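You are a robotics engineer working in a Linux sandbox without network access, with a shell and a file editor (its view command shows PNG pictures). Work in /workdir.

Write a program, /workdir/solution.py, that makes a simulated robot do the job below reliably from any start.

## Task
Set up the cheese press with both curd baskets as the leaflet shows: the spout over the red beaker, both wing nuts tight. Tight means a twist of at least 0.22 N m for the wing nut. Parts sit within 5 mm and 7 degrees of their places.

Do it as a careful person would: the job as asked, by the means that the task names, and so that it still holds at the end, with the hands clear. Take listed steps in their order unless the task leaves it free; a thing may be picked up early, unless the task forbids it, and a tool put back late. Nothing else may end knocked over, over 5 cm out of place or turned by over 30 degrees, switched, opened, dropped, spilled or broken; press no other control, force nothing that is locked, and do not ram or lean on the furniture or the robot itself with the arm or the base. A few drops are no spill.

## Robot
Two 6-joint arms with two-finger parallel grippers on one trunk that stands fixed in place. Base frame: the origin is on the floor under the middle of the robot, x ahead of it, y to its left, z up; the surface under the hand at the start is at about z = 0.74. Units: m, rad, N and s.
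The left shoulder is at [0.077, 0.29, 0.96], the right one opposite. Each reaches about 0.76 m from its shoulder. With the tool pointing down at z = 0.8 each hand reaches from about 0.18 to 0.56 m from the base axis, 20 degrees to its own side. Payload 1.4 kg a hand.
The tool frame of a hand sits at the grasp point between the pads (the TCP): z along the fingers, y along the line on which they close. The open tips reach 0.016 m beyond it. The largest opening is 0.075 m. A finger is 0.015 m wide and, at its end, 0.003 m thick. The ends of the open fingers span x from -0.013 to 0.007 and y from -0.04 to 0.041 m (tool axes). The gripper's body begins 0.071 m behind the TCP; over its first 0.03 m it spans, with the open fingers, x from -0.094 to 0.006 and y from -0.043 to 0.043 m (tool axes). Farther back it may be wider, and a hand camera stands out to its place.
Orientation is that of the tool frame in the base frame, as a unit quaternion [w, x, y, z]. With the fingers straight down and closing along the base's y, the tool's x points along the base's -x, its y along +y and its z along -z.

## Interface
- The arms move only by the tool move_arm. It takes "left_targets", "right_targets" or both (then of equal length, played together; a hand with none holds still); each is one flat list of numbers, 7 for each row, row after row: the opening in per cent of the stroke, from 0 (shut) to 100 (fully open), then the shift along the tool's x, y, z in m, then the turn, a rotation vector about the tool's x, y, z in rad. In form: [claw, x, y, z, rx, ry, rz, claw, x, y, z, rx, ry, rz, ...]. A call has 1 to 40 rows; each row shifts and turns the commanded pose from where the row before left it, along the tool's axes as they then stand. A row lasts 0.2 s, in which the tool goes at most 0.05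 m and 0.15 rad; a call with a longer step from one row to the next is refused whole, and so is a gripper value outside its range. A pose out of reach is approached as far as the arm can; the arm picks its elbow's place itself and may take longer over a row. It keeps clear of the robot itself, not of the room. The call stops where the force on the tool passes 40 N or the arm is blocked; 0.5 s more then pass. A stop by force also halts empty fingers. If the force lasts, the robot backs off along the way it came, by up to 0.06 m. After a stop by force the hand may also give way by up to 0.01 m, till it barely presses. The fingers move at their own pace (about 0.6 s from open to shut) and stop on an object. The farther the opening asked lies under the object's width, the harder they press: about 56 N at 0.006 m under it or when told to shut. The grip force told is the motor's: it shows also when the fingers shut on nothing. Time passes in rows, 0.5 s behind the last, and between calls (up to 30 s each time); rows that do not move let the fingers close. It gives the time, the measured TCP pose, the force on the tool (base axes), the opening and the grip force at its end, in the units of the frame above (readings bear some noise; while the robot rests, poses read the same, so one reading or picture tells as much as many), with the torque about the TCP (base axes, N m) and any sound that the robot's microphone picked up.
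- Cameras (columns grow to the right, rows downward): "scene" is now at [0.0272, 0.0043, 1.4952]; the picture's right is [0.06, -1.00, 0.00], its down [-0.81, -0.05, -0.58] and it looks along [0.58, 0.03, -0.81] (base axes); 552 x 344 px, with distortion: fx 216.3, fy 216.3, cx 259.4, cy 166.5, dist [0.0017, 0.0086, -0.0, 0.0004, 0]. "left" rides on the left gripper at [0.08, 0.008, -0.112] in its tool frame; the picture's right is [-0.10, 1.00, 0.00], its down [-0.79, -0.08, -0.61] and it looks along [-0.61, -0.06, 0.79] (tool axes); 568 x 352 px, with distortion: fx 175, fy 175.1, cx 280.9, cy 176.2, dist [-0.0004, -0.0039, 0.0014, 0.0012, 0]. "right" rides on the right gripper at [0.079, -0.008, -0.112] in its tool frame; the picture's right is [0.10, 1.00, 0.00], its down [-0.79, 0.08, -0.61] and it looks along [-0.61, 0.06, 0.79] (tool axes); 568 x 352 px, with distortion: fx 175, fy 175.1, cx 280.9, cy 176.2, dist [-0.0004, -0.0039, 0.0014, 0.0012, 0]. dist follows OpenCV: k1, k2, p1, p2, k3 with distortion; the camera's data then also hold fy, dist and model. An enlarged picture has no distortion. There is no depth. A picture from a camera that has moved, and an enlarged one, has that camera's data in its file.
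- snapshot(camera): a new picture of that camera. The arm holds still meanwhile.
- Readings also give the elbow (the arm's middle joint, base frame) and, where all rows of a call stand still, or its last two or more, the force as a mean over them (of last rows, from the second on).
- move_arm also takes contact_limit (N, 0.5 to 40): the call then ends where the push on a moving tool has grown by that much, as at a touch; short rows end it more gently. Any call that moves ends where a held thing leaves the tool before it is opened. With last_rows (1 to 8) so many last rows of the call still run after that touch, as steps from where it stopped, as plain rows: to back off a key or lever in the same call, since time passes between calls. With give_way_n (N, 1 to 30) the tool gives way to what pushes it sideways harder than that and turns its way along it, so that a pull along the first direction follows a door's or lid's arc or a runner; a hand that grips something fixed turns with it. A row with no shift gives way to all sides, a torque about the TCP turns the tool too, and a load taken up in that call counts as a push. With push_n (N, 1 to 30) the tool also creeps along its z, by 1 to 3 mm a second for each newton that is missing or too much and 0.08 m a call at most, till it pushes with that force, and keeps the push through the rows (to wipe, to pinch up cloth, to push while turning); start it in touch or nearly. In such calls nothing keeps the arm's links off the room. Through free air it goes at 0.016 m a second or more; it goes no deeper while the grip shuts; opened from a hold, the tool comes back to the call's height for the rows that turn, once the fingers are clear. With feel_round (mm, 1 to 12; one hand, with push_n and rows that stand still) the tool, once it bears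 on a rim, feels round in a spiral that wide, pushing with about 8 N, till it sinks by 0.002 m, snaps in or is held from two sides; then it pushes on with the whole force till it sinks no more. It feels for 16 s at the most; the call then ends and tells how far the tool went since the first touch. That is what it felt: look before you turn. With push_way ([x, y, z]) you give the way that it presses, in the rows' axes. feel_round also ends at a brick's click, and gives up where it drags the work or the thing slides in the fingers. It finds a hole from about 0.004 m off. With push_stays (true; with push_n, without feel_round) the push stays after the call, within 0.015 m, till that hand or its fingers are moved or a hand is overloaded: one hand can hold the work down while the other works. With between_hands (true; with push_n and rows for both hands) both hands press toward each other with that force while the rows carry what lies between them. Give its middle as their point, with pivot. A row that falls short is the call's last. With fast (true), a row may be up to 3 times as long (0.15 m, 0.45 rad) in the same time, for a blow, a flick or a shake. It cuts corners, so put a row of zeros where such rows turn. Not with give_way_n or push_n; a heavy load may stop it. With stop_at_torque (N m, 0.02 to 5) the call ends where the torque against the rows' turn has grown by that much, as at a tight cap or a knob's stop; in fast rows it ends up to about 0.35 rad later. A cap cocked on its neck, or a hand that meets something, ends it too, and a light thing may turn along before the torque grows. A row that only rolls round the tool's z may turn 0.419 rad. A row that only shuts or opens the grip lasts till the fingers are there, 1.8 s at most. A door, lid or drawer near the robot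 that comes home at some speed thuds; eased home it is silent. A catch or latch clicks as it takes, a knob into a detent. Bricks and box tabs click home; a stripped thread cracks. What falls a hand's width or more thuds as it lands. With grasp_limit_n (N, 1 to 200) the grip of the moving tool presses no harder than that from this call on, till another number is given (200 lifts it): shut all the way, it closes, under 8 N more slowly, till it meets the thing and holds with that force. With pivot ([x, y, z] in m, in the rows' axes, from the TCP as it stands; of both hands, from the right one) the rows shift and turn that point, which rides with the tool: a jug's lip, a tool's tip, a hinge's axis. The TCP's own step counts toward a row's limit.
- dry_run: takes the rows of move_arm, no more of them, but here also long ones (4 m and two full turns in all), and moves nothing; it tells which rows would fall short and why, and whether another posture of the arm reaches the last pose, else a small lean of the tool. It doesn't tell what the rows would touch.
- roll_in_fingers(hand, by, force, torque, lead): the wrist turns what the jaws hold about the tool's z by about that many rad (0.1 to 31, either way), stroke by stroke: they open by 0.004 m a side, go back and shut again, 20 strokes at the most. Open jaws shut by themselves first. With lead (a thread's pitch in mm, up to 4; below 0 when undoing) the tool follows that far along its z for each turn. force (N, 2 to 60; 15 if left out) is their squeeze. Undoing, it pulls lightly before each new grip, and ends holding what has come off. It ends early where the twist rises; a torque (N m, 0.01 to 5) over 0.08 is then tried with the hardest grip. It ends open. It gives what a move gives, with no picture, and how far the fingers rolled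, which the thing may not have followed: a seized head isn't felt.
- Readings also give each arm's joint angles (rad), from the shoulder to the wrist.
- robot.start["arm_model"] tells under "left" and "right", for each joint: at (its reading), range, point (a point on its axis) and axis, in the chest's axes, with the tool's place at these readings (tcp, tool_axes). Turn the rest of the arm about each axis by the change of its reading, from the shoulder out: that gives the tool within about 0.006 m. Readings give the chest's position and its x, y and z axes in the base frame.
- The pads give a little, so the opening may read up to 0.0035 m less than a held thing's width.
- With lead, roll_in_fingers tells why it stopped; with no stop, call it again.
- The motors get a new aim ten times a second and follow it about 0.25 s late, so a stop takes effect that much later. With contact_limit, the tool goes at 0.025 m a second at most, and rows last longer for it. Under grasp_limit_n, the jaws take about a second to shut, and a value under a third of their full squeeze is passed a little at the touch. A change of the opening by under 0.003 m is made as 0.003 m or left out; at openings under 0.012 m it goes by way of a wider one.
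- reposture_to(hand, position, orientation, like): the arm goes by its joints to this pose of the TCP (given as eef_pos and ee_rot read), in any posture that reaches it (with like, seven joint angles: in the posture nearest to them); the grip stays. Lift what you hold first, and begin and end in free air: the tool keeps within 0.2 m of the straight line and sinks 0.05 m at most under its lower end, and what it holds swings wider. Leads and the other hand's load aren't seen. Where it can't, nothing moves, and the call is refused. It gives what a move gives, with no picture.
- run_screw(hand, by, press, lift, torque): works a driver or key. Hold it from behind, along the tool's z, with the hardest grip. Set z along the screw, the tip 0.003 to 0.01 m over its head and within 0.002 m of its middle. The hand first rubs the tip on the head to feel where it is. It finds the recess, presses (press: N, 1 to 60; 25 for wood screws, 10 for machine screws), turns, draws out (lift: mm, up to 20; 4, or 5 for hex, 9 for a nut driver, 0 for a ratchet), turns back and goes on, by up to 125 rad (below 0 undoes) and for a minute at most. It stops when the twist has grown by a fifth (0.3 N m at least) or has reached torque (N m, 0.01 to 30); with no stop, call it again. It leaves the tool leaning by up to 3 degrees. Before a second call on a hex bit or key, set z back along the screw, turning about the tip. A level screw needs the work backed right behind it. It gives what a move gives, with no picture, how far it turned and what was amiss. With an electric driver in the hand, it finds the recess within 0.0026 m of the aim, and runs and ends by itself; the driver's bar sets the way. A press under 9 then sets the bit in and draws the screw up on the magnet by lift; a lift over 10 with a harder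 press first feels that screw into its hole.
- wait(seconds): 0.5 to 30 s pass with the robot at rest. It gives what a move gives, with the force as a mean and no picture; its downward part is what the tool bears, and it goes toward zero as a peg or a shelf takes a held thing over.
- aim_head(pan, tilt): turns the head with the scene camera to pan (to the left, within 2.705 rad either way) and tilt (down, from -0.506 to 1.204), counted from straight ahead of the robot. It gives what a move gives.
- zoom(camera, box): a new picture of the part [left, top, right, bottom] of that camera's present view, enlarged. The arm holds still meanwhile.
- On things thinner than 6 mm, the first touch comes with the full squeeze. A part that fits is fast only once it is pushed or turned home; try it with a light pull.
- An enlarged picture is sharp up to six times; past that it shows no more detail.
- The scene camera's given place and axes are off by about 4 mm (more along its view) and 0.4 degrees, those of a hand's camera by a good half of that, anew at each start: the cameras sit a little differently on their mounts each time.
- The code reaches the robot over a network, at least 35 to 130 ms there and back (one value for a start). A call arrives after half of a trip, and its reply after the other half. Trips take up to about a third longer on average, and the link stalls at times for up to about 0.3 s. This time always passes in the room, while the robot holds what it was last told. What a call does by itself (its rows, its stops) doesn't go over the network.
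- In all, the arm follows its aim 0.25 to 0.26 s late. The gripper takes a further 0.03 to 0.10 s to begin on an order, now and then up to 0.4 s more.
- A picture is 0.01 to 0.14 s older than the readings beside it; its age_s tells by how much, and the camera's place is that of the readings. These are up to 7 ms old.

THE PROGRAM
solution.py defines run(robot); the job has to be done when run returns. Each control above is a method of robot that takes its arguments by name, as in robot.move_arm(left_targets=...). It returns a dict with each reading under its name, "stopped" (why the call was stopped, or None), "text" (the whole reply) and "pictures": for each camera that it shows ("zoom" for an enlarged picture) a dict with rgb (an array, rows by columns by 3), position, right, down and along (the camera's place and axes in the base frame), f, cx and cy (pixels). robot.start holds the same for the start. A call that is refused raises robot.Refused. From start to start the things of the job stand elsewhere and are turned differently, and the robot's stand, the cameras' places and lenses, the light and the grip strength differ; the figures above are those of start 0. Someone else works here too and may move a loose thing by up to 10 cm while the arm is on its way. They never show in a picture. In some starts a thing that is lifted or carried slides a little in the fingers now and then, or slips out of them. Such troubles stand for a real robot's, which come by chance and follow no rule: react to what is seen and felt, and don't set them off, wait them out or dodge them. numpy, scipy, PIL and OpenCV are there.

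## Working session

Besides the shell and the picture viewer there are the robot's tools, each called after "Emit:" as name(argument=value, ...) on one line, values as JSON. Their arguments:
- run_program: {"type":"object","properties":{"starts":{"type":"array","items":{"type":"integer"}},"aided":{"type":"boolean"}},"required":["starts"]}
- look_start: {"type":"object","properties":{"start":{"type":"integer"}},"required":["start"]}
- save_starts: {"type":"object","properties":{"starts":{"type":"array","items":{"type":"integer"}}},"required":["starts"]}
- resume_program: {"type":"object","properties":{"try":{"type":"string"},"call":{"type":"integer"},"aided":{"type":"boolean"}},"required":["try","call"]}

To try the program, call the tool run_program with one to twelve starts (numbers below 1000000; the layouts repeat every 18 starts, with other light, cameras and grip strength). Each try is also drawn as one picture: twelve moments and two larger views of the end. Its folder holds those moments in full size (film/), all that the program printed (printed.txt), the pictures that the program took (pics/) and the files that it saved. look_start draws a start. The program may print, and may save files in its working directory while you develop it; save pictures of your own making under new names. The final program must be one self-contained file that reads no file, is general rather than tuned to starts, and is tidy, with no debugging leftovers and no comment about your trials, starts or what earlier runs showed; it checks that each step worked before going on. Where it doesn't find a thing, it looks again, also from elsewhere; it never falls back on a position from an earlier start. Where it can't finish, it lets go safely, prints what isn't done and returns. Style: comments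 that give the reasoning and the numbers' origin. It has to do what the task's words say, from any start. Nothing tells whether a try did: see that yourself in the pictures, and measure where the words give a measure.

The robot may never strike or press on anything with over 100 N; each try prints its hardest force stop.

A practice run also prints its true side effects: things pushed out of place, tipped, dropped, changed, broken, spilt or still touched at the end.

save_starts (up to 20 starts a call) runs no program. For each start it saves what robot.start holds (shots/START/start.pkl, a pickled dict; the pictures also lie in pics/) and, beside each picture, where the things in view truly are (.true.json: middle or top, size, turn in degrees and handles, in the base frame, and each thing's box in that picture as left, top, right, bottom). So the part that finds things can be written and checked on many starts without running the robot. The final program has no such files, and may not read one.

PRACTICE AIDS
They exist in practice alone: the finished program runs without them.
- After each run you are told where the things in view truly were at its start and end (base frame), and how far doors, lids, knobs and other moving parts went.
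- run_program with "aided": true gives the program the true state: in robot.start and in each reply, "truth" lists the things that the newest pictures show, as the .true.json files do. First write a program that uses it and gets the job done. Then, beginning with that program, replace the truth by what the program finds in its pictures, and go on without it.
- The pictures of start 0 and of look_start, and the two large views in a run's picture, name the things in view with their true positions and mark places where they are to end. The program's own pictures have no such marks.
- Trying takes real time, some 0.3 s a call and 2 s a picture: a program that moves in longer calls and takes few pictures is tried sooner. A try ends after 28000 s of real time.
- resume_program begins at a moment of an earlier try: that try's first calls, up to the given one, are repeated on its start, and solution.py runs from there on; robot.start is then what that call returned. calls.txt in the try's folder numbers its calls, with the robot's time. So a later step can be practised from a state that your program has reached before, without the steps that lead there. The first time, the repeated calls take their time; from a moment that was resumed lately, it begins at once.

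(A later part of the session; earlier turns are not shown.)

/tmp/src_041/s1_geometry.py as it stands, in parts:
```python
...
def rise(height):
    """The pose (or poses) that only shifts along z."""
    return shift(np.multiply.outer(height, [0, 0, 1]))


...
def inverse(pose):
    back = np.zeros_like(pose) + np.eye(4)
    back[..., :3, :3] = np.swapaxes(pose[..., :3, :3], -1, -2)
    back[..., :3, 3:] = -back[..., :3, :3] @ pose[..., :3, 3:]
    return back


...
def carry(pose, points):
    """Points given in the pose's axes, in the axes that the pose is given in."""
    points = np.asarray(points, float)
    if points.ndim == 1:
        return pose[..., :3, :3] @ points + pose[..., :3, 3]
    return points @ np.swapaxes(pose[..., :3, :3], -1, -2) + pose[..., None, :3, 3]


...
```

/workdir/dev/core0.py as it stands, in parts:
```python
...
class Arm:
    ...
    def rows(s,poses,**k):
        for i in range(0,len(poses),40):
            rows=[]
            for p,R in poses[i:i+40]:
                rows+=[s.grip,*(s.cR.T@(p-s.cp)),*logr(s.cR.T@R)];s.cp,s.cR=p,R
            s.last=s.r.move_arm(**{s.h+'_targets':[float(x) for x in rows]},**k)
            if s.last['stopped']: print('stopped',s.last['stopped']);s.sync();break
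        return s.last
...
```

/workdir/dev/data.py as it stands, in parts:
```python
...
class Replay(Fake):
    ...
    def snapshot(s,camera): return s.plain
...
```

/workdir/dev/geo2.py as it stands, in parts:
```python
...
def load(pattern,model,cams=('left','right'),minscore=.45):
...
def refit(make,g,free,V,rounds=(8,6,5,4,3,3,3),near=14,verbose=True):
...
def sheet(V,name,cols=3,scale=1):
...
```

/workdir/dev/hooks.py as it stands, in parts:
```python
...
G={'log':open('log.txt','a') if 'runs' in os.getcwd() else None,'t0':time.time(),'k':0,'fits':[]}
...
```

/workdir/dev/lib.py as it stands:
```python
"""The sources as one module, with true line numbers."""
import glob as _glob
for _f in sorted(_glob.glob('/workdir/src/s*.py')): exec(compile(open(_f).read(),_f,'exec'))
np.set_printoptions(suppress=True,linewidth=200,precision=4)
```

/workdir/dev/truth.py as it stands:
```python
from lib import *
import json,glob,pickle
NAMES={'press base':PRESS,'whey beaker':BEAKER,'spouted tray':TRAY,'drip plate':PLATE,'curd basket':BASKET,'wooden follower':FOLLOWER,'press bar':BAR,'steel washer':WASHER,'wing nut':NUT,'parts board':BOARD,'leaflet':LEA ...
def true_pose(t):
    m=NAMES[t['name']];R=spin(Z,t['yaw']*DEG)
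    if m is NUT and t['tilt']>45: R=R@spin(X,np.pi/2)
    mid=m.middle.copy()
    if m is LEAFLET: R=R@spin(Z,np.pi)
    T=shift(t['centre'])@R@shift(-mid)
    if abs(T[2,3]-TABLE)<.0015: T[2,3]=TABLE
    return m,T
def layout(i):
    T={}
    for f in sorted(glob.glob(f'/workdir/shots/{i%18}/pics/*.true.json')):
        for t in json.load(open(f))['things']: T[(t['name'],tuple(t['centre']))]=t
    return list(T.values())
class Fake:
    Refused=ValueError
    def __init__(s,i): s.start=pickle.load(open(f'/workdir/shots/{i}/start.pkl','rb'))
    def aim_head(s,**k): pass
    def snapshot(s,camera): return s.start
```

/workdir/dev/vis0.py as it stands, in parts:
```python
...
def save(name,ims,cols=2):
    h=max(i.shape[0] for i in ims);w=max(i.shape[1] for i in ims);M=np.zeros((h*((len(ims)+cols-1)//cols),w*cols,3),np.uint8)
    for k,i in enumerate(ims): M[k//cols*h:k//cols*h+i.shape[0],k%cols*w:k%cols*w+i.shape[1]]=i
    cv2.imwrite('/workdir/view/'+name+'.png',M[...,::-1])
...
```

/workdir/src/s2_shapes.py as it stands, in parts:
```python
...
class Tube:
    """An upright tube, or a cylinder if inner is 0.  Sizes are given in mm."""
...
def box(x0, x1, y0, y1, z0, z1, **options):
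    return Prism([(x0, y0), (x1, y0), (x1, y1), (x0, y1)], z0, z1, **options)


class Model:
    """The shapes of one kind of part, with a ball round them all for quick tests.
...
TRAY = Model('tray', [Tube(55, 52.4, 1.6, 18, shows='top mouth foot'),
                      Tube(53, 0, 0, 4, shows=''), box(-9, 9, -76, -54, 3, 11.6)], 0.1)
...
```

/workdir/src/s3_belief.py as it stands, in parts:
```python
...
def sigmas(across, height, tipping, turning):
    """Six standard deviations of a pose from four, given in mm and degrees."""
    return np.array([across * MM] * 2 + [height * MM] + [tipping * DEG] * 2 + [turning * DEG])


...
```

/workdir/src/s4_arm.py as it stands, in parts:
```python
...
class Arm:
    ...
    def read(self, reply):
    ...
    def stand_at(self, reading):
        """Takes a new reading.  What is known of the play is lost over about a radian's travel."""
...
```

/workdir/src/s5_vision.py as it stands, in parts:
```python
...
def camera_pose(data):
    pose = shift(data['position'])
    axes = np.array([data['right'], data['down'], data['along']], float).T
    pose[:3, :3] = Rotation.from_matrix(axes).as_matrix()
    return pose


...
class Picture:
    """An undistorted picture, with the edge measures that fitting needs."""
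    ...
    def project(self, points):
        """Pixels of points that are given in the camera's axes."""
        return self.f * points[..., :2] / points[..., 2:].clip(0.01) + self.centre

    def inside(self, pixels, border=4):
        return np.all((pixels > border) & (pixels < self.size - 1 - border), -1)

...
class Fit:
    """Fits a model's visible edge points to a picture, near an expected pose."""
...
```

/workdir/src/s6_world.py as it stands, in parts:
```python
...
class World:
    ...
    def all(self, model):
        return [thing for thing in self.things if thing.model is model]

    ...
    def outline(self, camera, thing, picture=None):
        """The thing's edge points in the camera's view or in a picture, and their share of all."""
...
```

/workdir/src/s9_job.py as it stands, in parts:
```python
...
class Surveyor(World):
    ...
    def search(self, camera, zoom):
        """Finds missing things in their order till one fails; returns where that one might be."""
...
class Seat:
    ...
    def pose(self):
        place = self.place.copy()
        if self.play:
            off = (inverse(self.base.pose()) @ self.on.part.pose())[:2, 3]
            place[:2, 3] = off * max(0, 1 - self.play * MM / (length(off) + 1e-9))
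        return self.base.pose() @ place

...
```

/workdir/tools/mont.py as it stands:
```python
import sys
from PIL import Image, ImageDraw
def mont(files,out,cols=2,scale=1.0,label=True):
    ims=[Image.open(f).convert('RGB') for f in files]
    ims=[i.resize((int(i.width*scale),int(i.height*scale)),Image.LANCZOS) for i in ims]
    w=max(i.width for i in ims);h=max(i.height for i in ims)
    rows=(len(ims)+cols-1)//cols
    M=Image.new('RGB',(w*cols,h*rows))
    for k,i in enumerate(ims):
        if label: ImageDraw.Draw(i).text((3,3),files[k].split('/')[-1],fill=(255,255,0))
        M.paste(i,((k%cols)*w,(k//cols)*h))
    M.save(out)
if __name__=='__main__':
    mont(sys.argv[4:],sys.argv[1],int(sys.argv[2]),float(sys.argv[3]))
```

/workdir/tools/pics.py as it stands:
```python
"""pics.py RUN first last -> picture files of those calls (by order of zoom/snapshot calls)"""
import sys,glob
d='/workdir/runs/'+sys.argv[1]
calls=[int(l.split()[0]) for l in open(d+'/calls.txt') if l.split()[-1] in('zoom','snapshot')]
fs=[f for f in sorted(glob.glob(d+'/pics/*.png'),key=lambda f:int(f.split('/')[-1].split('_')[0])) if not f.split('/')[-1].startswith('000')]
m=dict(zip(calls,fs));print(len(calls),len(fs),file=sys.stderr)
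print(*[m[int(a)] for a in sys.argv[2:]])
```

```bash
cd /workdir; cat dev/hooks.py | sed -n 1,200p | cut -c1-220
```

```text
"""Development harness: call counting, logging of fits, checkpoints."""
from truth import *
import lib,time,os,functools,traceback
class Proxy:
    def __init__(s,robot): s._r=robot;s.n=0;s.start=robot.start;s.Refused=robot.Refused;s.last=robot.start;s.clock=robot.start['clock'];s.truth=[]
    def __getattr__(s,k):
        if k.startswith('_'): raise AttributeError(k)
        f=getattr(s._r,k)
        def g(**kw):
            r=f(**kw);s.n+=1;s.last=r;s.clock=r.get('clock',s.clock)
            if 'left_eef_pos' in r: s.reading=r
            if r.get('truth'): s.truth=r['truth']
            if r.get('stopped'): say('STOPPED',r['stopped'])
            if 'out of reach' in r.get('text',''): say('STOPPED',[l for l in r['text'].splitlines() if 'out of reach' in l])
            for line in r.get('text','').splitlines():
                if any(w in line.lower() for w in('sound','heard','thud','click','crack')): say('SOUND',line)
            return r
        return g
    def __getstate__(s): return {'n':s.n}
    def __setstate__(s,d): s.__dict__.update(d)
G={'log':open('log.txt','a') if 'runs' in os.getcwd() else None,'t0':time.time(),'k':0,'fits':[]}
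def say(*a): print(f"[{G['robot'].n:4d} {G['robot'].clock:5.0f}s {time.time()-G['t0']:4.0f}]",*a,file=G['log'],flush=True)
def mm(v): return np.round(np.asarray(v)*1e3,1)
def md(g): return f'{mm(g[:3])} {np.degrees(g[3:]).round(1)}'
def overlay(pic,fits):
    im=pic.rgb.copy()
    for f in fits:
        for T,c in((f.expected,(255,0,255)),(f.pose,(0,255,0))):
            for u in pic.project(carry(T,f.points))[::1 if c[1] else 3]: cv2.circle(im,tuple((u*16).astype(int)),12,c,-1,cv2.LINE_AA,4)
    return im
_fit=World.fit
def fit(self,pic,thing,*jolt):
    f=_fit(self,pic,thing,*jolt)
    if G.get('quiet') or G.get('many') and not(f and f.score>.5): return f
    if not hasattr(pic,'k'): G['k']=pic.k=G['robot'].n;pic.fits=[]
    if f is None: say('  fit',pic.camera.name,thing.model.name,'not in view');return f
    if jolt and pic.fits and f.score<pic.fits[-1].score+.06: return f
    g=gap(f.expected,f.pose);pic.fits.append(f);R=thing.pose()[:3,:3]
    say(f'  {"JOLT" if jolt else "fit"} {pic.camera.name} {thing.model.name} n={len(f.points)} sc={f.score:.2f} d={md(np.r_[R@g[:3],R@g[3:]])} chi={np.sqrt(g@f.prior@g):.1f} sig={mm(np.sqrt(f.doubt.diagonal()[:3]))}')
    os.makedirs('fits',exist_ok=True);cv2.imwrite(f'fits/{pic.k:04d}.jpg',overlay(pic,pic.fits)[...,::-1],[cv2.IMWRITE_JPEG_QUALITY,80])
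    return f
World.fit=fit
_suppose=World.suppose
def suppose(s,cam,th,poses,*a,**k):
    G['many']=len(poses)>3
    try: return _suppose(s,cam,th,poses,*a,**k)
    finally: G['many']=False
World.suppose=suppose
_find=Search.find
def find(self,thing,kind):
    G['quiet']=True
    try: r=_find(self,thing,kind)
    finally: G['quiet']=False
    say('find',self.camera.name,thing.model.name,'MISSING '+str(np.round(r,3).tolist()) if thing in self.world.missing else f'{thing.pose()[:3,3].round(3)} tilt {np.degrees(tilt(thing.pose())):.0f} {off_truth(thing)}');r
Search.find=find
def off_truth(th):
    m=th.model;ts=[t for t in G['robot'].truth if NAMES.get(t['name']) is m]
    if not ts: return ''
    c=carry(th.pose(),m.middle);t=min(ts,key=lambda t:length(c-t['centre']))
    return f"| est-true {mm(c-t['centre'])} true {t['centre']} tilt {t['tilt']} yaw {t['yaw']}"
def wrap(cls,name,fmt):
    f=getattr(cls,name)
    @functools.wraps(f)
    def g(self,*a,**k):
        r=f(self,*a,**k);say(name,fmt(self,r,*a,**k));return r
    setattr(cls,name,g)
wrap(Arm,'settle',lambda s,r,tool,point=PAD,**k:f'{s.side} miss {mm(s.miss(tool,point))} {np.degrees(length(gap(s.pose(),tool)[3:])):.2f}')
wrap(Arm,'lower',lambda s,r,tool,point=PAD,**k:f'{s.side} above {mm(r)} miss {mm(s.miss(tool,point))} F {G["robot"].last[s.side+"_force"]}')
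if os.environ.get('STEER'): wrap(Arm,'steer',lambda s,r,tool,point,onward=0,free=0:f'      miss {mm(s.miss(rise(onward)@tool,point))} rot {np.degrees(gap(s.pose(),tool)[3:]).round(2)} lead {mm(s.lead[:3])}')
wrap(Arm,'grip',lambda s,r,o,**k:f'{s.side} {mm(o)} -> {mm(s.width)} {s.squeeze}N')
wrap(World,'travel',lambda s,r,arm,goal:f'{arm.side} to {arm.pose()[:3,3].round(3)} q {arm.joints.round(2)}')
def calib(job):
    for a in job.arms: say(a.side,'dq',np.degrees(a.offset).round(1),'sag',mm(a.sag),'foot',mm(a.foot_error),'cam',md(gap(a.camera.mount,a.camera.local)))
def compare(job,only=None):
    G['robot'].snapshot(camera='scene')
    for t in G['robot'].last.get('truth',[]):
        m=NAMES[t['name']]
        if only is not None and m is not only.model or not job.all(m): continue
        th=min(job.all(m),key=lambda th:length(carry(th.pose(),m.middle)-t['centre']))
        if only in(None,th): say('  truth',m.name,'est-true',mm(carry(th.pose(),m.middle)-t['centre']),'true',t['centre'],'tilt',t['tilt'],'est',np.degrees(tilt(th.pose())).round(1),'yaw',t['yaw'])
def checkpoint(job,name):
    pickle.dump(job,open(f'{name}.pkl','wb'));say('CHECKPOINT',name,'call',job.robot.n)
for _cls in (Model,Pinch):
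    def _red(self): 
        for k,v in vars(lib).items():
            if v is self: return (_get,(k,))
        for m,ps in PINCHES.items():
            ps=ps+ROUGH.get(m,[])
            if self in ps: return (_pinch,(m,ps.index(self)))
    _cls.__reduce__=_red
def _get(k): return getattr(lib,k)
def _pinch(m,i): return (PINCHES[m]+ROUGH.get(m,[]))[i]
def begin(robot):
    G['robot']=Proxy(robot);return G['robot']
def resume(robot,path):
    job=pickle.load(open(path,'rb'));n=job.robot.n;job.robot.__init__(robot);job.robot.n=n;G['robot']=job.robot
    for a in job.arms: a.offset,a.sag,a.foot_error,a.play=np.split(a.errors,[6,11,14])
    return job
def which(robot): return int(os.getcwd().split('start')[-1].split('_')[0])

def truths(job,names=('wing nut',)):
    r=G['robot'].snapshot(camera='scene')
    for t in r.get('truth',[]):
        if t['name'] in names: say('  TRUTH',{k:v for k,v in t.items() if k not in('box','size','name')})
def shot(job,name,arm,point,r=.04):
    ims=[]
    for cam in (arm.camera,job.scene):
        px=cam.pixels(point+r*np.r_[np.eye(3),-np.eye(3)]);ims.append(cv2.resize(cam.enlarge(px.min(0),px.max(0)).rgb,(568,352)))
    cv2.imwrite(f'shot_{name}.jpg',np.vstack(ims)[...,::-1])
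def state(arm,tag=''):
    r=G['robot'].reading;T=arm.pose();A=arm.links(arm.aim())[-1];g=gap(T,A);R=T[:3,:3]
    say(tag,'pad',mm(carry(T,PAD)),'lag',md(np.r_[R@g[:3],R@g[3:]]),'F',r[arm.side+'_force'],'M',r[arm.side+'_moment'],'w',mm(arm.width),'held',mm(arm.held.pose()[:3,3]) if arm.held else '')

def before(cls,name,fmt):
    f=getattr(cls,name)
    @functools.wraps(f)
    def g(self,*a,**k):
        say('>>',name,fmt(self,*a,**k))
        try: return f(self,*a,**k)
        except Trouble as t:
            if not hasattr(t,'told'): t.told=1;say('!! TROUBLE',t,'@',' < '.join(f'{x.name}:{x.lineno}' for x in traceback.extract_tb(t.__traceback__)[::-1] if x.name!='g'))
            raise
    setattr(cls,name,g)
def lean(T): return f'{np.degrees(np.arcsin(-T[2,0])):.0f}'
before(Porter,'move',lambda s,th,c,to:f"{th.model.name} {th.pose()[:3,3].round(3)} {c.arm.side} pinch {(PINCHES[th.model]+ROUGH.get(th.model,[])).index(c.pinch)}{'R'*c.pinch.rough} cost {c.cost:.1f} lean {lean(th.level(c
for _n in('recover','clear_hands','survey','trace'): before(Porter,_n,lambda s,*a:'')
before(Porter,'put_away',lambda s,a:a.side)
before(Porter,'peek',lambda s,t,l:t.model.name)
before(Porter,'lose',lambda s,t:t.model.name)
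wrap(Porter,'locate',lambda s,r,t,si:f'{len(si)} sights {t in s.things} {t.pose()[:3,3].round(3)} {off_truth(t)}')
wrap(Porter,'match',lambda s,r,c,t,p,poses,*a:f'{c.name} {t.model.name} {len(poses)} poses {r} tilt {np.degrees(tilt(t.pose())):.0f} {off_truth(t)}')
wrap(Seat,'arrival',lambda s,r,w,a:f'lean {lean(s.pose()@r@a.way.roll@inverse(a.held.local))} slid {md(gap(a.way.tool,a.way.roll@inverse(a.held.local)))}')
_move=Porter.move
def move(s,th,c,to):
    _move(s,th,c,to);say('== moved',th.model.name,'off seat',md(gap(to.base.pose()@to.place,th.pose())) if to else '',off_truth(th))
Porter.move=move
wrap(Surveyor,'calibrate',lambda s,r,a:f"{a.side} dq {np.degrees(a.offset).round(1)} foot {mm(a.foot_error)} {off_truth(s.press)}")
wrap(Swing,'stroke',lambda s,r,step,sink,tw:f'turned {r[0]/DEG:.0f} tight {r[1]} span {s.span/DEG:.0f} last {np.round(tw[-6:],2)} {off_truth(s.nut)}')
wrap(Swing,'bite',lambda s,r:f'at {s.swung/DEG:.0f} play {r/DEG:.0f} width {mm(s.arm.width)}')
def _stepper(name):
    f=getattr(Job,name)
    @functools.wraps(f)
    def g(self,*a):
        if G['log'] and not any(x.held or x.way for x in self.arms) and not G.get('depth'): checkpoint(self,f'cp{self.robot.n:04d}')
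        G['depth']=G.get('depth',0)+1
        try: return f(self,*a)
        finally: G['depth']-=1
    setattr(Job,name,g);before(Job,name,lambda s,*a:' '.join(x.model.name if hasattr(x,'model') else str(x) for x in a))
for _n in('get_ready','fill','draw_near','screw'): _stepper(_n)
def full(robot,path=None):
    """The whole program, or its rest from a checkpoint."""
    try:
        if path:
            job=resume(robot,path);job.unfold=lambda:0
            if job.ground is not None: job.get_ready=lambda:0
            Job.__getstate__=lambda s:{k:v for k,v in vars(s).items() if k not in('unfold','get_ready')}
            job.undone=['x']*13;lib.Job=lambda r:setattr(lib,'Job',Job) or job;lib.run(job.robot)
        else: lib.run(begin(robot))
    except Enough as e: say('ENOUGH',e);print('ENOUGH',e)
    except BaseException: say(traceback.format_exc());raise
    import resource;u=resource.getrusage(resource.RUSAGE_SELF);say('END cpu',round(u.ru_utime+u.ru_stime),'MB',u.ru_maxrss//1024)

_let_go=Porter.let_go
def let_go(s,arm,seat,turn):
    if seat.rods:
        th=arm.held;off=(th.pose()-seat.pose())[:3,3];v=(th.pose()-arm.camera.pose())[:3,3];a=np.arctan2(v[1],v[0])
        say('ONROD',th.model.name,'along,across,z',mm(spin(Z,-a)[:3,:3]@off),'elev %.0f'%np.degrees(np.arcsin(-v[2]/length(v))),'tilt %.1f'%np.degrees(tilt(th.pose())))
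    return _let_go(s,arm,seat,turn)
Porter.let_go=let_go
class Enough(BaseException): pass
_recover=Porter.recover
def recover(s):
    G['troubles']=G.get('troubles',0)+1
    if G['troubles']>G.get('most',14): raise Enough('too many troubles')
    return _recover(s)
Porter.recover=recover
_send=Arm.send
def send(s,*a,**k):
    if G.get('robot') and time.time()-G['t0']>G.get('minutes',130)*60: raise Enough('out of real time')
    return _send(s,*a,**k)
Arm.send=send
def fast():
    """Only two strokes a nut."""
    G['minutes']=55;_stroke=Swing.stroke
    def stroke(s,*a):
        r=_stroke(s,*a);s.count=getattr(s,'count',0)+1
        if s.count==2: raise StopIteration
        return r
    Swing.stroke=stroke;_screw=Job.screw
    def screw(s,seat,tight):
        if getattr(seat,'done',0): return 0
        try: _screw(s,seat,tight)
        except StopIteration: seat.done=1
        return 0
    Job.screw=screw
```

```bash
cd /workdir; grep -h "== moved" runs/049_start*/log.txt runs/044_start*/log.txt | grep -E "moved (tray)" | sed -E 's/^\[[^]]*\]//; s/ +/ /g' | cut -c1-150; echo; python - <<'EOF'
import glob,re,numpy as np,collections
R=collections.defaultdict(list)
for f in sorted(glob.glob('runs/049_start*/log.txt')+glob.glob('runs/044_start*/log.txt')):
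    seen=collections.Counter();dest=None
    for l in open(f):
        if '>> move' in l: dest='press' if 'to press' in l else None
        m=re.search(r'== moved (beaker|tray|basket|follower|drip plate|bar) off seat \[([^]]*)\] \[([^]]*)\]',l)
        if m and dest:
            v=np.array(m[2].split(),float);seen[m[1]]+=1
            R[m[1]+str(min(2,seen[m[1]]) if m[1] in('basket','follower') else '')].append(np.hypot(*v[:2]))
for k,v in R.items(): print(k,len(v),'mean %.1f'%np.mean(v),np.sort(v).round(1)[-8:])
EOF
head -c 900 shots/3/pics/000_scene.true.json
```

```text
 == moved tray off seat [1.5 0.5 0.5] [-0. -0.1 2.2] 
 == moved tray off seat [ 1.1 -0.5 0.2] [-0. 0. 0.1] 
 == moved tray off seat [1.7 0.3 0.8] [-0. -0.1 0.1] 
 == moved tray off seat [ 1. -0. 0.2] [-0.1 0.1 -0. ] 
 == moved tray off seat [-0.1 0.1 0.6] [-0.1 0.2 -0. ] 
 == moved tray off seat [-0.3 -0.5 0.6] [-0.1 -0. 0.6] 
 == moved tray off seat [1.1 0.7 0.2] [-0.1 -0.1 -0.2] 
 == moved tray off seat [-1.4 0.2 0.4] [-0. 0.1 0.1] 
 == moved tray off seat [ 0.8 -0.5 0.1] [-0. 0. -0.1] 
 == moved tray off seat [-1. 1. 0.2] [ 0. -0. -0.3] 
 == moved tray off seat [-1.1 -0.2 0.8] [ 0.1 0. -3.4] 
 == moved tray off seat [-0.3 2. -0.1] [-0. 0.1 0.1] 
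 == moved tray off seat [0.6 1.4 0.7] [ 0.1 0. -2.6] | est-true [ 0.2 1. -0.6] true [0.472, 0.118, 0.807] tilt 0 yaw -11.0
 == moved tray off seat [0.8 0.6 0.7] [-0.1 0.2 0.3] | est-true [-0.9 2.9 0.7] true [0.536, 0.088, 0.807] tilt 0 yaw 0.0
 == moved tray off seat [0.1 1.6 0.3] [-0. 0.1 0.1] | est-true [ 0.3 -1.7 0. ] true [0.394, 0.195, 0.807] tilt 0 yaw -90.0
 == moved tray off seat [ 0.1 -1. 0.8] [-0.1 0.1 0.2] | est-true [-1.4 -0.3 0.2] true [0.478, 0.161, 0.807] tilt 0 yaw -88.0
 == moved tray off seat [-0.5 -0.7 0.6] [-0. 0.1 -0.1] | est-true [-1.5 2.6 -0.1] true [0.494, 0.044, 0.807] tilt 0 yaw 4.0
 == moved tray off seat [-0.9 0.5 0.4] [0.1 0.1 0.2] | est-true [-1.2 -4.3 -0.3] true [0.386, 0.165, 0.807] tilt 0 yaw -91.0
 == moved tray off seat [ 0.4 -0.3 0.5] [-0.1 -0.1 -0.2] | est-true [-1.5 -3.7 -0.3] true [0.401, 0.154, 0.807] tilt 0 yaw 92.0
 == moved tray off seat [ 0.1 -0. 0.5] [0. 0. 0.4] | est-true [-0.2 -0.4 -0.2] true [0.452, 0.046, 0.807] tilt 0 yaw -174.0
 == moved tray off seat [0.9 0.2 0.5] [-0.1 -0.1 0.3] | est-true [-0.1 5.7 0.5] true [0.366, 0.124, 0.807] tilt 0 yaw 179.0
 == moved tray off seat [0.3 1. 0.3] [ 0. 0.1 -0.1] | est-true [ -0.7 -10.6 -0.3] true [0.491, 0.175, 0.807] tilt 0 yaw 89.0
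 == moved tray off seat [-1.2 0.2 0.8] [-0.1 0.1 0. ] | est-true [-0.9 3.8 -0. ] true [0.495, 0.148, 0.807] tilt 0 yaw -85.0
 == moved tray off seat [-0.5 -1.1 0.6] [-0.2 -0. 0.1] | est-true [-1.7 -3.5 1. ] true [0.432, 0.059, 0.807] tilt 0 yaw 89.0

beaker 25 mean 1.0 [1.1 1.2 1.2 1.7 1.8 2.  2.1 2.4]
tray 24 mean 1.1 [1.3 1.4 1.4 1.5 1.6 1.6 1.7 2. ]
basket1 24 mean 1.2 [1.5 1.6 1.7 1.7 1.7 1.7 1.9 2. ]
follower1 24 mean 1.2 [1.4 1.6 1.8 1.9 2.  2.1 2.5 2.6]
drip plate 26 mean 1.7 [2.  2.1 2.2 2.5 2.6 3.4 3.8 4. ]
basket2 25 mean 1.2 [1.4 1.7 1.7 1.8 1.8 1.9 2.1 2.7]
follower2 24 mean 1.3 [1.5 1.6 2.  2.1 2.2 2.3 2.4 2.8]
bar 24 mean 0.1 [0.1 0.1 0.1 0.1 0.1 0.1 0.1 0.1]
{"time_s": 0.0, "things": [{"name": "press base", "centre": [0.505, 0.175, 0.851], "size": [0.224, 0.188, 0.223], "yaw": 90.0, "tilt": 0, "foot_top_z": [0.74, 0.963], "box": [217, 101, 295, 164]}, {"name": "whey beaker", "centre": [0.309, 0.169, 0.756], "size": [0.044, 0.044, 0.032], "yaw": -13.0, "tilt": 0, "foot_top_z": [0.74, 0.772], "box": [232, 172, 247, 189]}, {"name": "spouted tray", "centre": [0.344, -0.066, 0.749], "size": [0.11, 0.131, 0.018], "yaw": -85.0, "tilt": 0, "foot_top_z": [0.74, 0.758], "box": [297, 172, 334, 214]}, {"name": "drip plate", "centre": [0.575, -0.041, 0.752], "size": [0.11, 0.11, 0.025], "yaw": -128.0, "tilt": 0, "foot_top_z": [0.74, 0.765], "box": [306, 117, 339, 145]}, {"name": "curd basket", "centre": [0.325, 0.278, 0.766], "size": [0.096, 0.096, 0.052], "yaw": 147.0, "tilt": 0, "foot_top_z": [0.74, 0.792], "box": [192, 149, 225, 183]}, {"name": "woode
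```

```bash
cd /workdir; rm -f view/*; awk '$4=="zoom" && $2>170 && $2<330 {printf "%s(%ds) ", $1,$2}' runs/051_start129/calls.txt; echo; C=$(awk '$4=="zoom" && $2>215 && $2<330 {print $1}' runs/051_start129/calls.txt | head -20); python tools/mont.py view/c.png 5 0.55 $(python tools/pics.py 051_start129 $C)
```

```text
152(177s) 156(191s) 158(192s) 159(193s) 164(197s) 165(197s) 175(205s) 179(209s) 181(210s) 182(211s) 186(218s) 189(221s) 191(222s) 199(230s) 202(238s) 203(239s) 207(242s) 208(242s) 226(257s) 230(262s) 232(263s) 233(263s) 236(271s) 238(273s) 246(281s) 250(287s) 251(288s) 254(290s) 255(290s) 269(302s) 273(306s) 274(306s) 277(313s) 279(314s) 281(315s) 283(317s) 292(325s) 294(326s) 336 336
```

View /workdir/view/c.png

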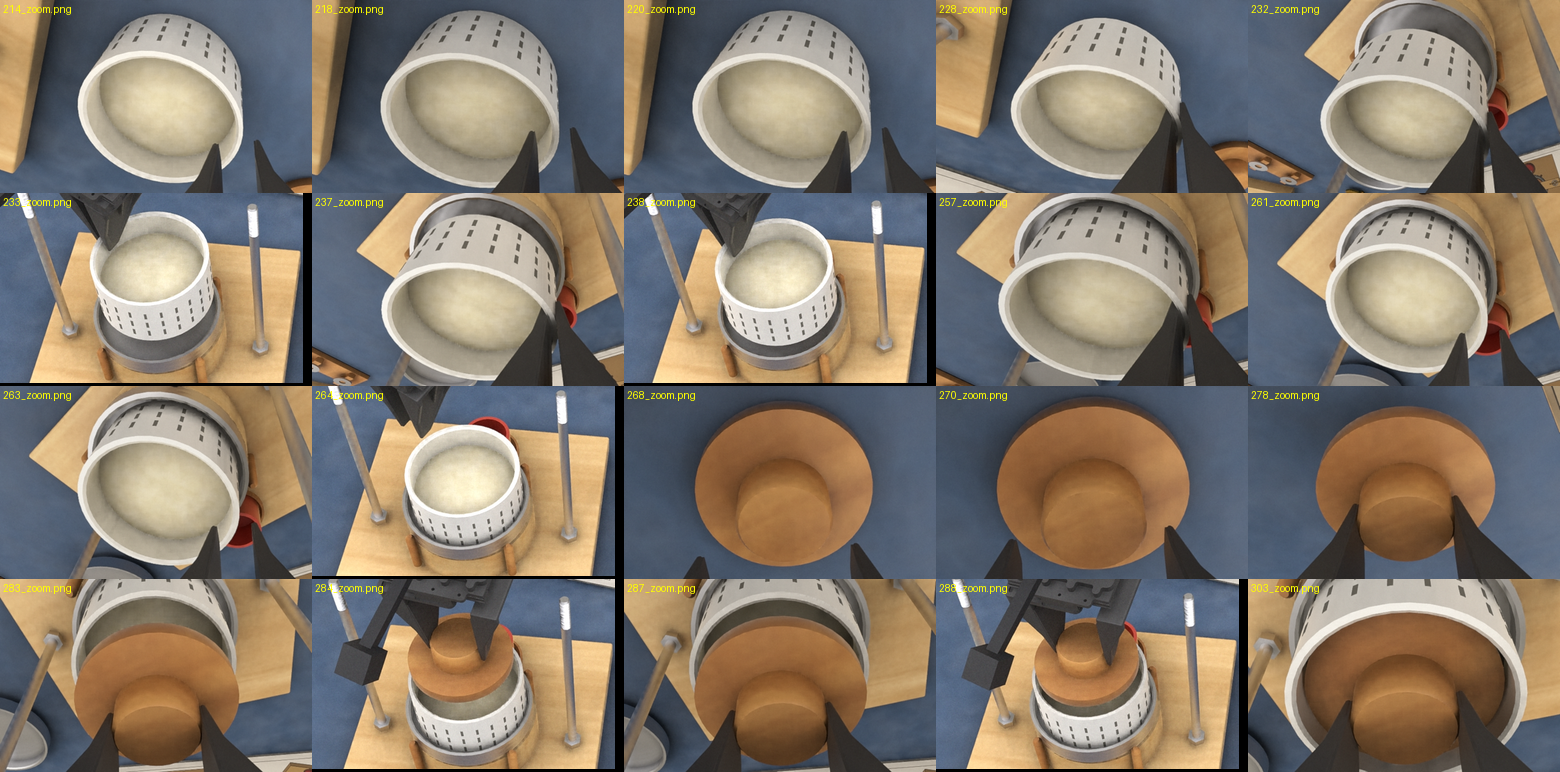

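```bash
cd /workdir; rm -f view/*; python tools/mont.py view/d.png 3 0.75 $(python tools/pics.py 051_start129 156 165 175 179 181 182); cat > solution.py <<'EOF'
def run(robot):
    robot.snapshot(camera='scene')
EOF
```

```text
336 336
```

View /workdir/view/d.png

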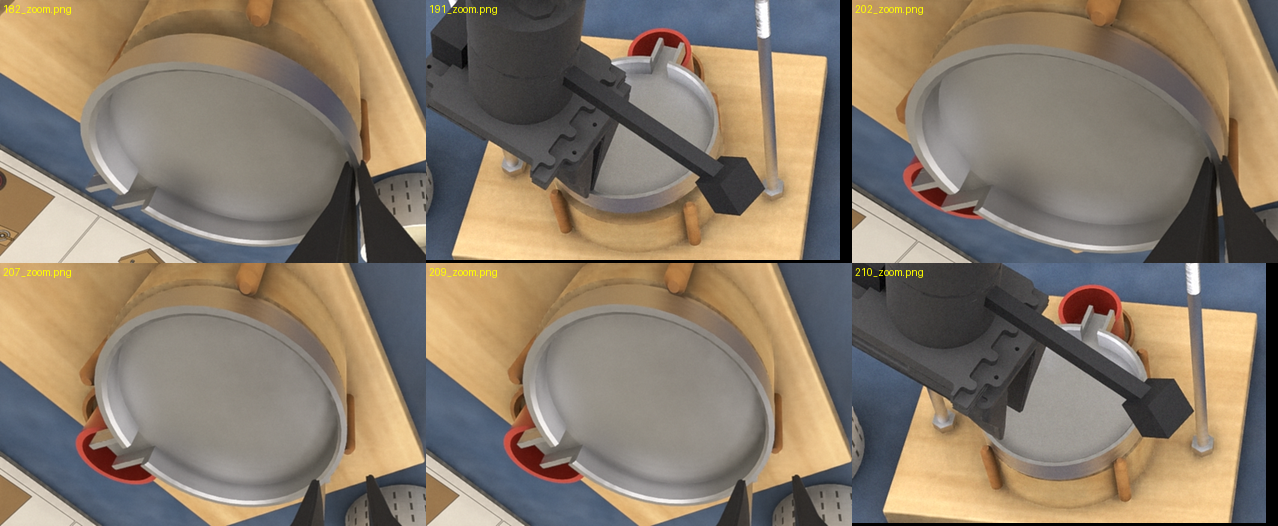

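Emit:
resume_program(try="051_start129", call=182)

```text
start 129: the program ran to its end; ended at 211 s after 1 calls; force stops 0; side effects: none; picture: runs/052_start129/film.png
truly, at the start (base frame, m): press base middle [0.505, 0.175, 0.851], turned 89.0 degrees; whey beaker middle [0.309, 0.168, 0.756], turned -13.0 degrees; spouted tray middle [0.344, -0.066, 0.749], turned -85.0 degrees; drip plate middle [0.575, -0.042, 0.752], turned -128.0 degrees; curd basket middle [0.325, 0.278, 0.766], turned 147.0 degrees; wooden follower middle [0.311, 0.425, 0.756], turned 173.0 degrees; curd basket middle [0.46, 0.368, 0.766], turned -91.0 degrees; wooden follower middle [0.511, 0.544, 0.756], turned -16.0 degrees; press bar middle [0.433, -0.304, 0.749], turned -157.0 degrees; steel washer middle [0.456, -0.187, 0.757], turned -99.0 degrees; steel washer middle [0.502, -0.194, 0.757], turned -99.0 degrees; wing nut middle [0.298, -0.193, 0.748], turned -86.0 degrees; wing nut middle [0.607, -0.166, 0.748], turned -25.0 degrees; parts board middle [0.431, -0.183, 0.748], turned -99.0 degrees
truly, at the end (base frame, m): press base middle [0.505, 0.175, 0.851], turned 89.0 degrees; whey beaker middle [0.564, 0.175, 0.779], turned 83.0 degrees; spouted tray middle [0.491, 0.174, 0.807], turned 81.0 degrees; drip plate middle [0.575, -0.042, 0.752], turned -128.0 degrees; curd basket middle [0.325, 0.278, 0.766], turned 147.0 degrees; wooden follower middle [0.311, 0.425, 0.756], turned 173.0 degrees; curd basket middle [0.46, 0.368, 0.766], turned -91.0 degrees; wooden follower middle [0.511, 0.544, 0.756], turned -16.0 degrees; press bar middle [0.433, -0.304, 0.749], turned -157.0 degrees; steel washer middle [0.456, -0.187, 0.757],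 turned -99.0 degrees; steel washer middle [0.502, -0.194, 0.757], turned -99.0 degrees; wing nut middle [0.298, -0.193, 0.748], turned -86.0 degrees; wing nut middle [0.607, -0.166, 0.748], turned -25.0 degrees; leaflet middle [0.815, 0.255, 0.873], turned -100.0 degrees; parts board middle [0.431, -0.183, 0.748], turned -99.0 degrees
```

```bash
cd /workdir; rm -f view/*; cp keep/sol_051.py solution.py; cat dev/truth.py | cut -c1-200; sed -n 1,40p dev/geo2.py | cut -c1-200; python - <<'EOF'
from PIL import Image
a=Image.open('runs/051_start129/pics/207_zoom.png').crop((80,190,250,310)).resize((680,480),Image.LANCZOS)
b=Image.open('runs/051_start129/pics/210_zoom.png').crop((250,20,390,130)).resize((611,480),Image.LANCZOS)
M=Image.new('RGB',(1291,480));M.paste(a,(0,0));M.paste(b,(680,0));M.save('view/e.png')
EOF
```

```text
from lib import *
import json,glob,pickle
NAMES={'press base':PRESS,'whey beaker':BEAKER,'spouted tray':TRAY,'drip plate':PLATE,'curd basket':BASKET,'wooden follower':FOLLOWER,'press bar':BAR,'steel washer':WASHER,'wing nut':NUT,'parts board'
def true_pose(t):
    m=NAMES[t['name']];R=spin(Z,t['yaw']*DEG)
    if m is NUT and t['tilt']>45: R=R@spin(X,np.pi/2)
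    mid=m.middle.copy()
    if m is LEAFLET: R=R@spin(Z,np.pi)
    T=shift(t['centre'])@R@shift(-mid)
    if abs(T[2,3]-TABLE)<.0015: T[2,3]=TABLE
    return m,T
def layout(i):
    T={}
    for f in sorted(glob.glob(f'/workdir/shots/{i%18}/pics/*.true.json')):
        for t in json.load(open(f))['things']: T[(t['name'],tuple(t['centre']))]=t
    return list(T.values())
class Fake:
    Refused=ValueError
    def __init__(s,i): s.start=pickle.load(open(f'/workdir/shots/{i}/start.pkl','rb'))
    def aim_head(s,**k): pass
    def snapshot(s,camera): return s.start
"""Joint refit of part sizes from logged fits."""
from truth import *
from scipy.spatial import cKDTree
def load(pattern,model,cams=('left','right'),minscore=.45):
    V=[]
    for p in pattern.split():
      for f in sorted(glob.glob(p)):
        d=pickle.load(open(f,'rb'))
        if d['model']==model and d['cam'] in cams and d['score']>minscore:
            d['pic']=Picture(None,cv2.imdecode(d['png'],1),d['f'],d['centre']);d['name']=f
            d['vis']=cKDTree(d['pic'].project(carry(d['pose'],d['outline'][0])));V.append(d)
    return V
SP=.0008
def raw(model,eye):
    e=[x for s in model.shapes for x in s.edges(eye,SP)]
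    return np.concatenate([x[0] for x in e]),np.concatenate([x[1] for x in e]),np.repeat(np.arange(len(e)),[len(x[0]) for x in e])
def lin(v,P,T):
    f=Fit.__new__(Fit);f.picture=v['pic'];f.points=P;f.tangents=T
    return f.linearise(v['pose'])
def refit(make,g,free,V,rounds=(8,6,5,4,3,3,3),near=14,verbose=True):
    for L in rounds:
        m=make(g);ms=[make({**g,k:g[k]+1e-3}) for k in free];A=[];out=[]
        for v in V:
            eye=inverse(v['pose'])[:3,3];P,T,E=raw(m,eye);ok=~m.hides(P,eye)
            uv=v['pic'].project(carry(v['pose'],P));ok&=v['pic'].inside(uv)&(v['vis'].query(uv)[0]<near)
            uv,n,mv=lin(v,P[ok],T[ok]);e,w=v['pic'].nearest_edges(uv,n,L)
            Jg=np.stack([((v['pic'].project(carry(v['pose'],raw(m2,eye)[0][ok]))-uv)*n).sum(1)/1e-3 for m2 in ms],1)
            A.append((np.einsum('ni,nij->nj',n,mv),Jg,e,w,E[ok]));v['uv']=uv
        xg=np.zeros(len(free));xs=[np.zeros(6)]*len(V)
        for it in range(8):
            H=np.eye(len(free))/4;b=np.zeros(len(free));keep=[]
            for (Jp,Jg,e,w,_),x,v in zip(A,xs,V):
                r=e-Jp@x-Jg@xg;ww=w/(1+(r/max(.6,L*.25))**2)**1.5
                Hp=(Jp.T*ww)@Jp+np.diag(1/sigmas(5,5,3,3)**2);C=(Jp.T*ww)@Jg;bp=(Jp.T*ww)@e
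                if 'range' in v:
                    c=carry(v['pose'],m.middle);a=np.r_[c/length(c)@v['pose'][:3,:3],0,0,0];Hp=Hp+np.outer(a,a)/.0003**2;bp=bp+a*(v['range']-length(c))/.0003**2
                Hi=np.linalg.inv(Hp)
                H+=(Jg.T*ww)@Jg-C.T@Hi@C;b+=(Jg.T*ww)@e-C.T@Hi@bp;keep.append((Hi,C,bp))
            xg=np.linalg.solve(H,b);xs=[Hi@(bp-C@xg) for Hi,C,bp in keep]
        for v,x in zip(V,xs): v['pose']=v['pose']@nudge(x)
```

View /workdir/view/e.png

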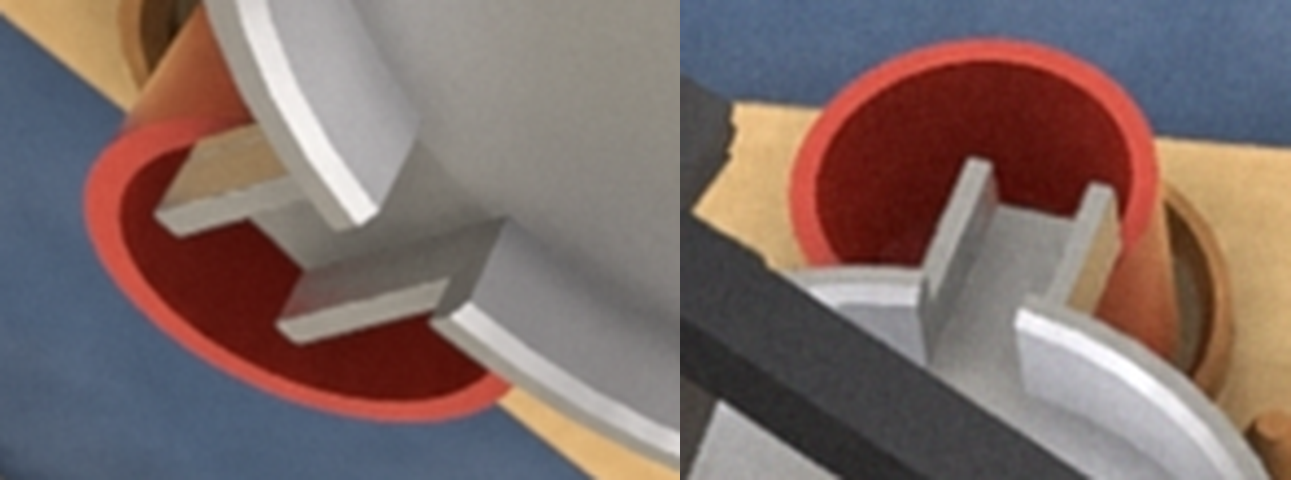

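```bash
cd /workdir; sed -n 40,60p dev/geo2.py | cut -c1-220; cat > dev/t60.py <<'EOF'
"""Collect tray pictures with fitted poses from logged runs."""
import sys;sys.path.insert(0,'/workdir/dev')
from hooks import *
import re
from PIL import Image
G['quiet']=True
out=[]
for d in sorted(glob.glob('/workdir/runs/049_start*')+glob.glob('/workdir/runs/044_start*')):
    L=open(d+'/log.txt').read().splitlines();num=lambda l:int(l[1:5])
    a=[i for i,l in enumerate(L) if '>> move tray' in l][-1];b=[i for i,l in enumerate(L) if '== moved tray' in l][-1]
    cps=sorted(glob.glob(d+'/cp*.pkl'));n=lambda f:int(f[-8:-4])
    try:
        j0=pickle.load(open([c for c in cps if n(c)<=num(L[a])][-1],'rb'));j=pickle.load(open([c for c in cps if n(c)>=num(L[b])][0],'rb'))
    except Exception as e: print(d,e);continue
    for x in j.arms: x.offset,x.sag,x.foot_error,x.play=np.split(x.errors,[6,11,14])
    calls=[int(l.split()[0]) for l in open(d+'/calls.txt') if l.split()[-1] in('zoom','snapshot')]
    fs=[f for f in sorted(glob.glob(d+'/pics/*.png'),key=lambda f:int(f.split('/')[-1].split('_')[0])) if not f.split('/')[-1].startswith('000')]
    m=dict(zip(calls,fs));stage='before';rows=[]
    for l in L[a:b]:
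        if re.search(r'grip \w+ 0.0',l): stage='held'
        elif 'grip ' in l: stage='after'
        k=re.search(r' fit (\w+) tray n=',l)
        if k and m[num(l)] not in [r[0] for r in rows]: rows.append((m[num(l)],k[1],stage))
    rel=None
    for f,cn,stage in rows[::-1]:
        data=json.load(open(f[:-4]+'.json'));rgb=np.array(Image.open(f).convert('RGB'))
        cam=j.scene if cn=='scene' else j.arms[cn=='right'].camera
        if cam.arm: cam.arm.stand_at(cam.bias@camera_pose(data)@inverse(cam.mount))
        T=inverse(cam.pose())@(j0 if stage=='before' else j).all(TRAY)[0].pose()
        if stage=='held':
            if cn=='scene':
                if rel is None: continue
                T=inverse(cam.pose())@last
            elif rel is not None: T=rel
        pic=Picture(None,rgb,data['f'],(data['cx'],data['cy']))
        o=TRAY.outline(inverse(T)[:3,3],pic.f);ok=pic.inside(pic.project(carry(T,o[0])))
        if ok.sum()<50: continue
        fit=Fit(pic,T,np.diag(sigmas(3,3 if cn!='scene' else 8,1.5,.5)**2),[p[ok] for p in o],TRAY.rough)
        if stage=='held' and cn!='scene' and rel is None: rel=fit.pose;last=rise(.015)@cam.pose()@rel
        out.append(dict(file=f,cam=cn,stage=stage,pose=fit.pose,score=fit.score,f=data['f'],centre=(data['cx'],data['cy'])))
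    print(d[-12:],' '.join(f"{o['cam'][0]}{o['stage'][0]}{o['score']:.2f}" for o in out if d+'/' in o['file']))
pickle.dump(out,open('/workdir/dev/tray_fits.pkl','wb'))
EOF
cd dev; OMP_NUM_THREADS=1 timeout 560 python t60.py 2>&1 | tail -8
```

```text
        for v,x in zip(V,xs): v['pose']=v['pose']@nudge(x)
        for k,x in zip(free,xg): g[k]+=x
        R=np.concatenate([e-Jp@x-Jg@xg for (Jp,Jg,e,w,_),x in zip(A,xs)]);W=np.concatenate([a[3] for a in A])
    print(len(V),'views score %.3f'%np.mean(W*np.exp(-.5*(R/.8)**2)),{k:round(float(g[k]),2) for k in free})
    if verbose:
        E=np.concatenate([a[4] for a in A])
        print('  edges',' '.join(f'{k}:{(E==k).sum()}/{np.mean((W*np.exp(-.5*(R/.8)**2))[E==k]):.2f}' for k in np.unique(E) if (E==k).sum()>8))
    return g
def sheet(V,name,cols=3,scale=1):
    ims=[]
    for v in V:
        im=cv2.resize(v['pic'].rgb,(568*scale,352*scale),interpolation=cv2.INTER_CUBIC);k=np.array([568,352])*scale/v['pic'].size
        for u in v['uv']: cv2.circle(im,tuple((((u+.5)*k-.5)*16).astype(int)),12,(0,255,0),-1,cv2.LINE_AA,4)
        ims.append(im)
    ims+=[ims[0]*0]*(-len(ims)%cols)
    cv2.imwrite(f'/workdir/view/{name}.png',np.vstack([np.hstack(ims[i:i+cols]) for i in range(0,len(ims),cols)])[...,::-1])
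/044_start84 sa0.53 la0.78 lh0.72 sh0.39 lh0.71 sh0.27 lh0.72 lh0.77 lb0.78 lb0.79
Traceback (most recent call last):
  File "/workdir/dev/t60.py", line 23, in <module>
    if k and m[num(l)] not in [r[0] for r in rows]: rows.append((m[num(l)],k[1],stage))
             ~^^^^^^^^
KeyError: 168
```

```bash
cd /workdir/dev; sed -i "s/    m=dict(zip(calls,fs));stage/    if len(calls)!=len(fs): print(d,len(calls),len(fs));continue\n    m=dict(zip(calls,fs));stage/; s/if k and m\[num(l)\]/if k and num(l) in m and m[num(l)]/" t60.py; OMP_NUM_THREADS=1 timeout 560 python t60.py 2>&1 | cut -c1-100| tail -26; df -h /workdir | tail -1
```

```text
/044_start84 sa0.53 la0.78 lh0.72 sh0.39 lh0.71 sh0.27 lh0.72 lh0.77 lb0.78 lb0.79
/044_start85 sa0.79 ra0.80 rh0.66 sh0.72 sh0.74 rh0.67 rh0.67 rb0.78 rb0.81
/044_start86 sa0.84 la0.85 lh0.76 sh0.84 lh0.78 sh0.62 lh0.77 lb0.79
/044_start87 sa0.58 la0.83 lh0.46 sh0.51 lh0.74 lh0.78 lb0.87 lb0.88
/044_start88 sa0.44 la0.78 lh0.74 sh0.45 lh0.74 sh0.45 lh0.73 lh0.75 lb0.77 lb0.77
/044_start89 sa0.83 lh0.50 sh0.79 lh0.75 lh0.74 lb0.74 lb0.77
/044_start90 sa0.59 la0.84 lh0.74 sh0.56 lh0.74 sh0.54 lh0.72 lh0.74 lb0.83
/044_start91 sa0.75 ra0.86 rh0.76 sh0.75 rh0.74 sh0.74 rh0.70 rh0.73 rb0.82 rb0.87
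/044_start92 sa0.71 ra0.84 rh0.74 sh0.72 rh0.74 sh0.72 rh0.71 rh0.67 rb0.81 rb0.81
/044_start93 sa0.57 la0.86 lh0.75 sh0.52 lh0.76 sh0.52 lh0.76 lb0.84 lb0.86
/044_start94 sa0.59 la0.83 lh0.78 sh0.51 lh0.77 sh0.50 lh0.76 lh0.76 lb0.86 lb0.87
/044_start95 sa0.51 rh0.31 rh0.29
049_start108 sa0.56 la0.82 lh0.71 sh0.53 lh0.68 sh0.54 lh0.64 lh0.71 lb0.81 lb0.78
049_start109 sa0.81 ra0.84 rh0.73 sh0.78 rh0.70 sh0.77 rh0.66 rh0.71 rb0.80 rb0.84
049_start110 sa0.58 ra0.79 rh0.73 sh0.59 rh0.74 sh0.58 rh0.75 rh0.73 rb0.79 rb0.81
049_start111 sa0.58 la0.83 lh0.72 sh0.56 lh0.72 sh0.54 lh0.72 lh0.72 lb0.80 lb0.78
049_start112 sa0.58 la0.83 lh0.77 sh0.52 lh0.77 lh0.78 sh0.50 lh0.78 sh0.52 lh0.78 lh0.75 lb0.84 lb0
049_start113 sa0.30 ra0.82 rh0.75 sh0.27 rh0.76 sh0.28 rh0.74 rh0.75 rb0.77 rb0.80
049_start114 sa0.54 la0.82 lh0.74 sh0.47 lh0.71 sh0.46 lh0.69 lh0.71 lb0.85 lb0.84
049_start115 sa0.57 la0.85 lh0.74 sh0.49 lh0.74 sh0.55 lh0.71 lh0.71 lb0.84 lb0.87
049_start116 sa0.56 la0.79 lh0.26 lh0.47 lb0.83 lb0.84
049_start117 sa0.74 la0.82 lh0.49 sh0.71 lh0.74 lh0.74 lb0.75 lb0.77
049_start118 sa0.83 la0.84 lh0.76 sh0.81 lh0.77 sh0.80 lh0.77 lh0.70 lb0.75 lb0.75
049_start119 sa0.80 la0.80 lh0.72 sh0.81 lh0.71 sh0.79 lh0.70 lh0.70 lb0.74 lb0.72
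/dev/vda        252G   19G   63G  23% /
```

```bash
cd /workdir/dev; rm -f ../view/*; cat > t61.py <<'EOF'
from geo2 import *
from PIL import Image
V=[v for v in pickle.load(open('tray_fits.pkl','rb')) if v['score']>.7 and v['cam']!='scene' and v['stage']!='held' or v['score']>.75 and v['stage']=='after'][::2]
def make(g):
    return Model('tray',[Tube(55,52.4,1.6,18,shows='top mouth foot'),Tube(53,0,0,4,shows=''),
        box(-g['o'],-g['i'],-g['e'],-54,g['lo'],g['hi']),box(g['i'],g['o'],-g['e'],-54,g['lo'],g['hi']),box(-g['i'],g['i'],-g['e'],-54,g['lo'],g['fl'])])
for v in V:
    v['pic']=Picture(None,np.array(Image.open(v['file']).convert('RGB')),v['f'],v['centre']);v['name']=v['file']
    class All:
        def query(s,uv): return np.zeros(len(uv)),0
    v['vis']=All()
g=dict(o=9,i=6,e=76,lo=1,hi=11.6,fl=4)
g=refit(make,g,list(g),V)
sheet([V[k] for k in (0,3,7,12,20,28)],'f',3)
EOF
OMP_NUM_THREADS=1 timeout 560 python t61.py 2>&1 | tail -4; python - <<'EOF'
from PIL import Image
im=Image.open('/workdir/view/f.png');im.resize((im.width*9//10,im.height*9//10),Image.LANCZOS).save('/workdir/view/f.png')
EOF
```

```text
37 views score 0.827 {'o': 8.93, 'i': 6.15, 'e': 75.77, 'lo': 1.19, 'hi': 11.66, 'fl': 4.03}
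  edges 0:15947/0.89 1:15947/0.85 2:5797/0.64 3:48/0.64 4:108/0.75 5:395/0.73 7:817/0.73 8:226/0.64 9:12/0.59 12:545/0.74 13:829/0.94 14:171/0.60 15:40/0.75 16:105/0.85 17:343/0.80 18:72/0.82 19:796/0.93 20:243/0.68 23:31/0.57 25:793/0.89 27:165/0.61 28:407/0.79 29:39/0.60 31:513/0.63 32:54/0.70 37:69/0.70
```

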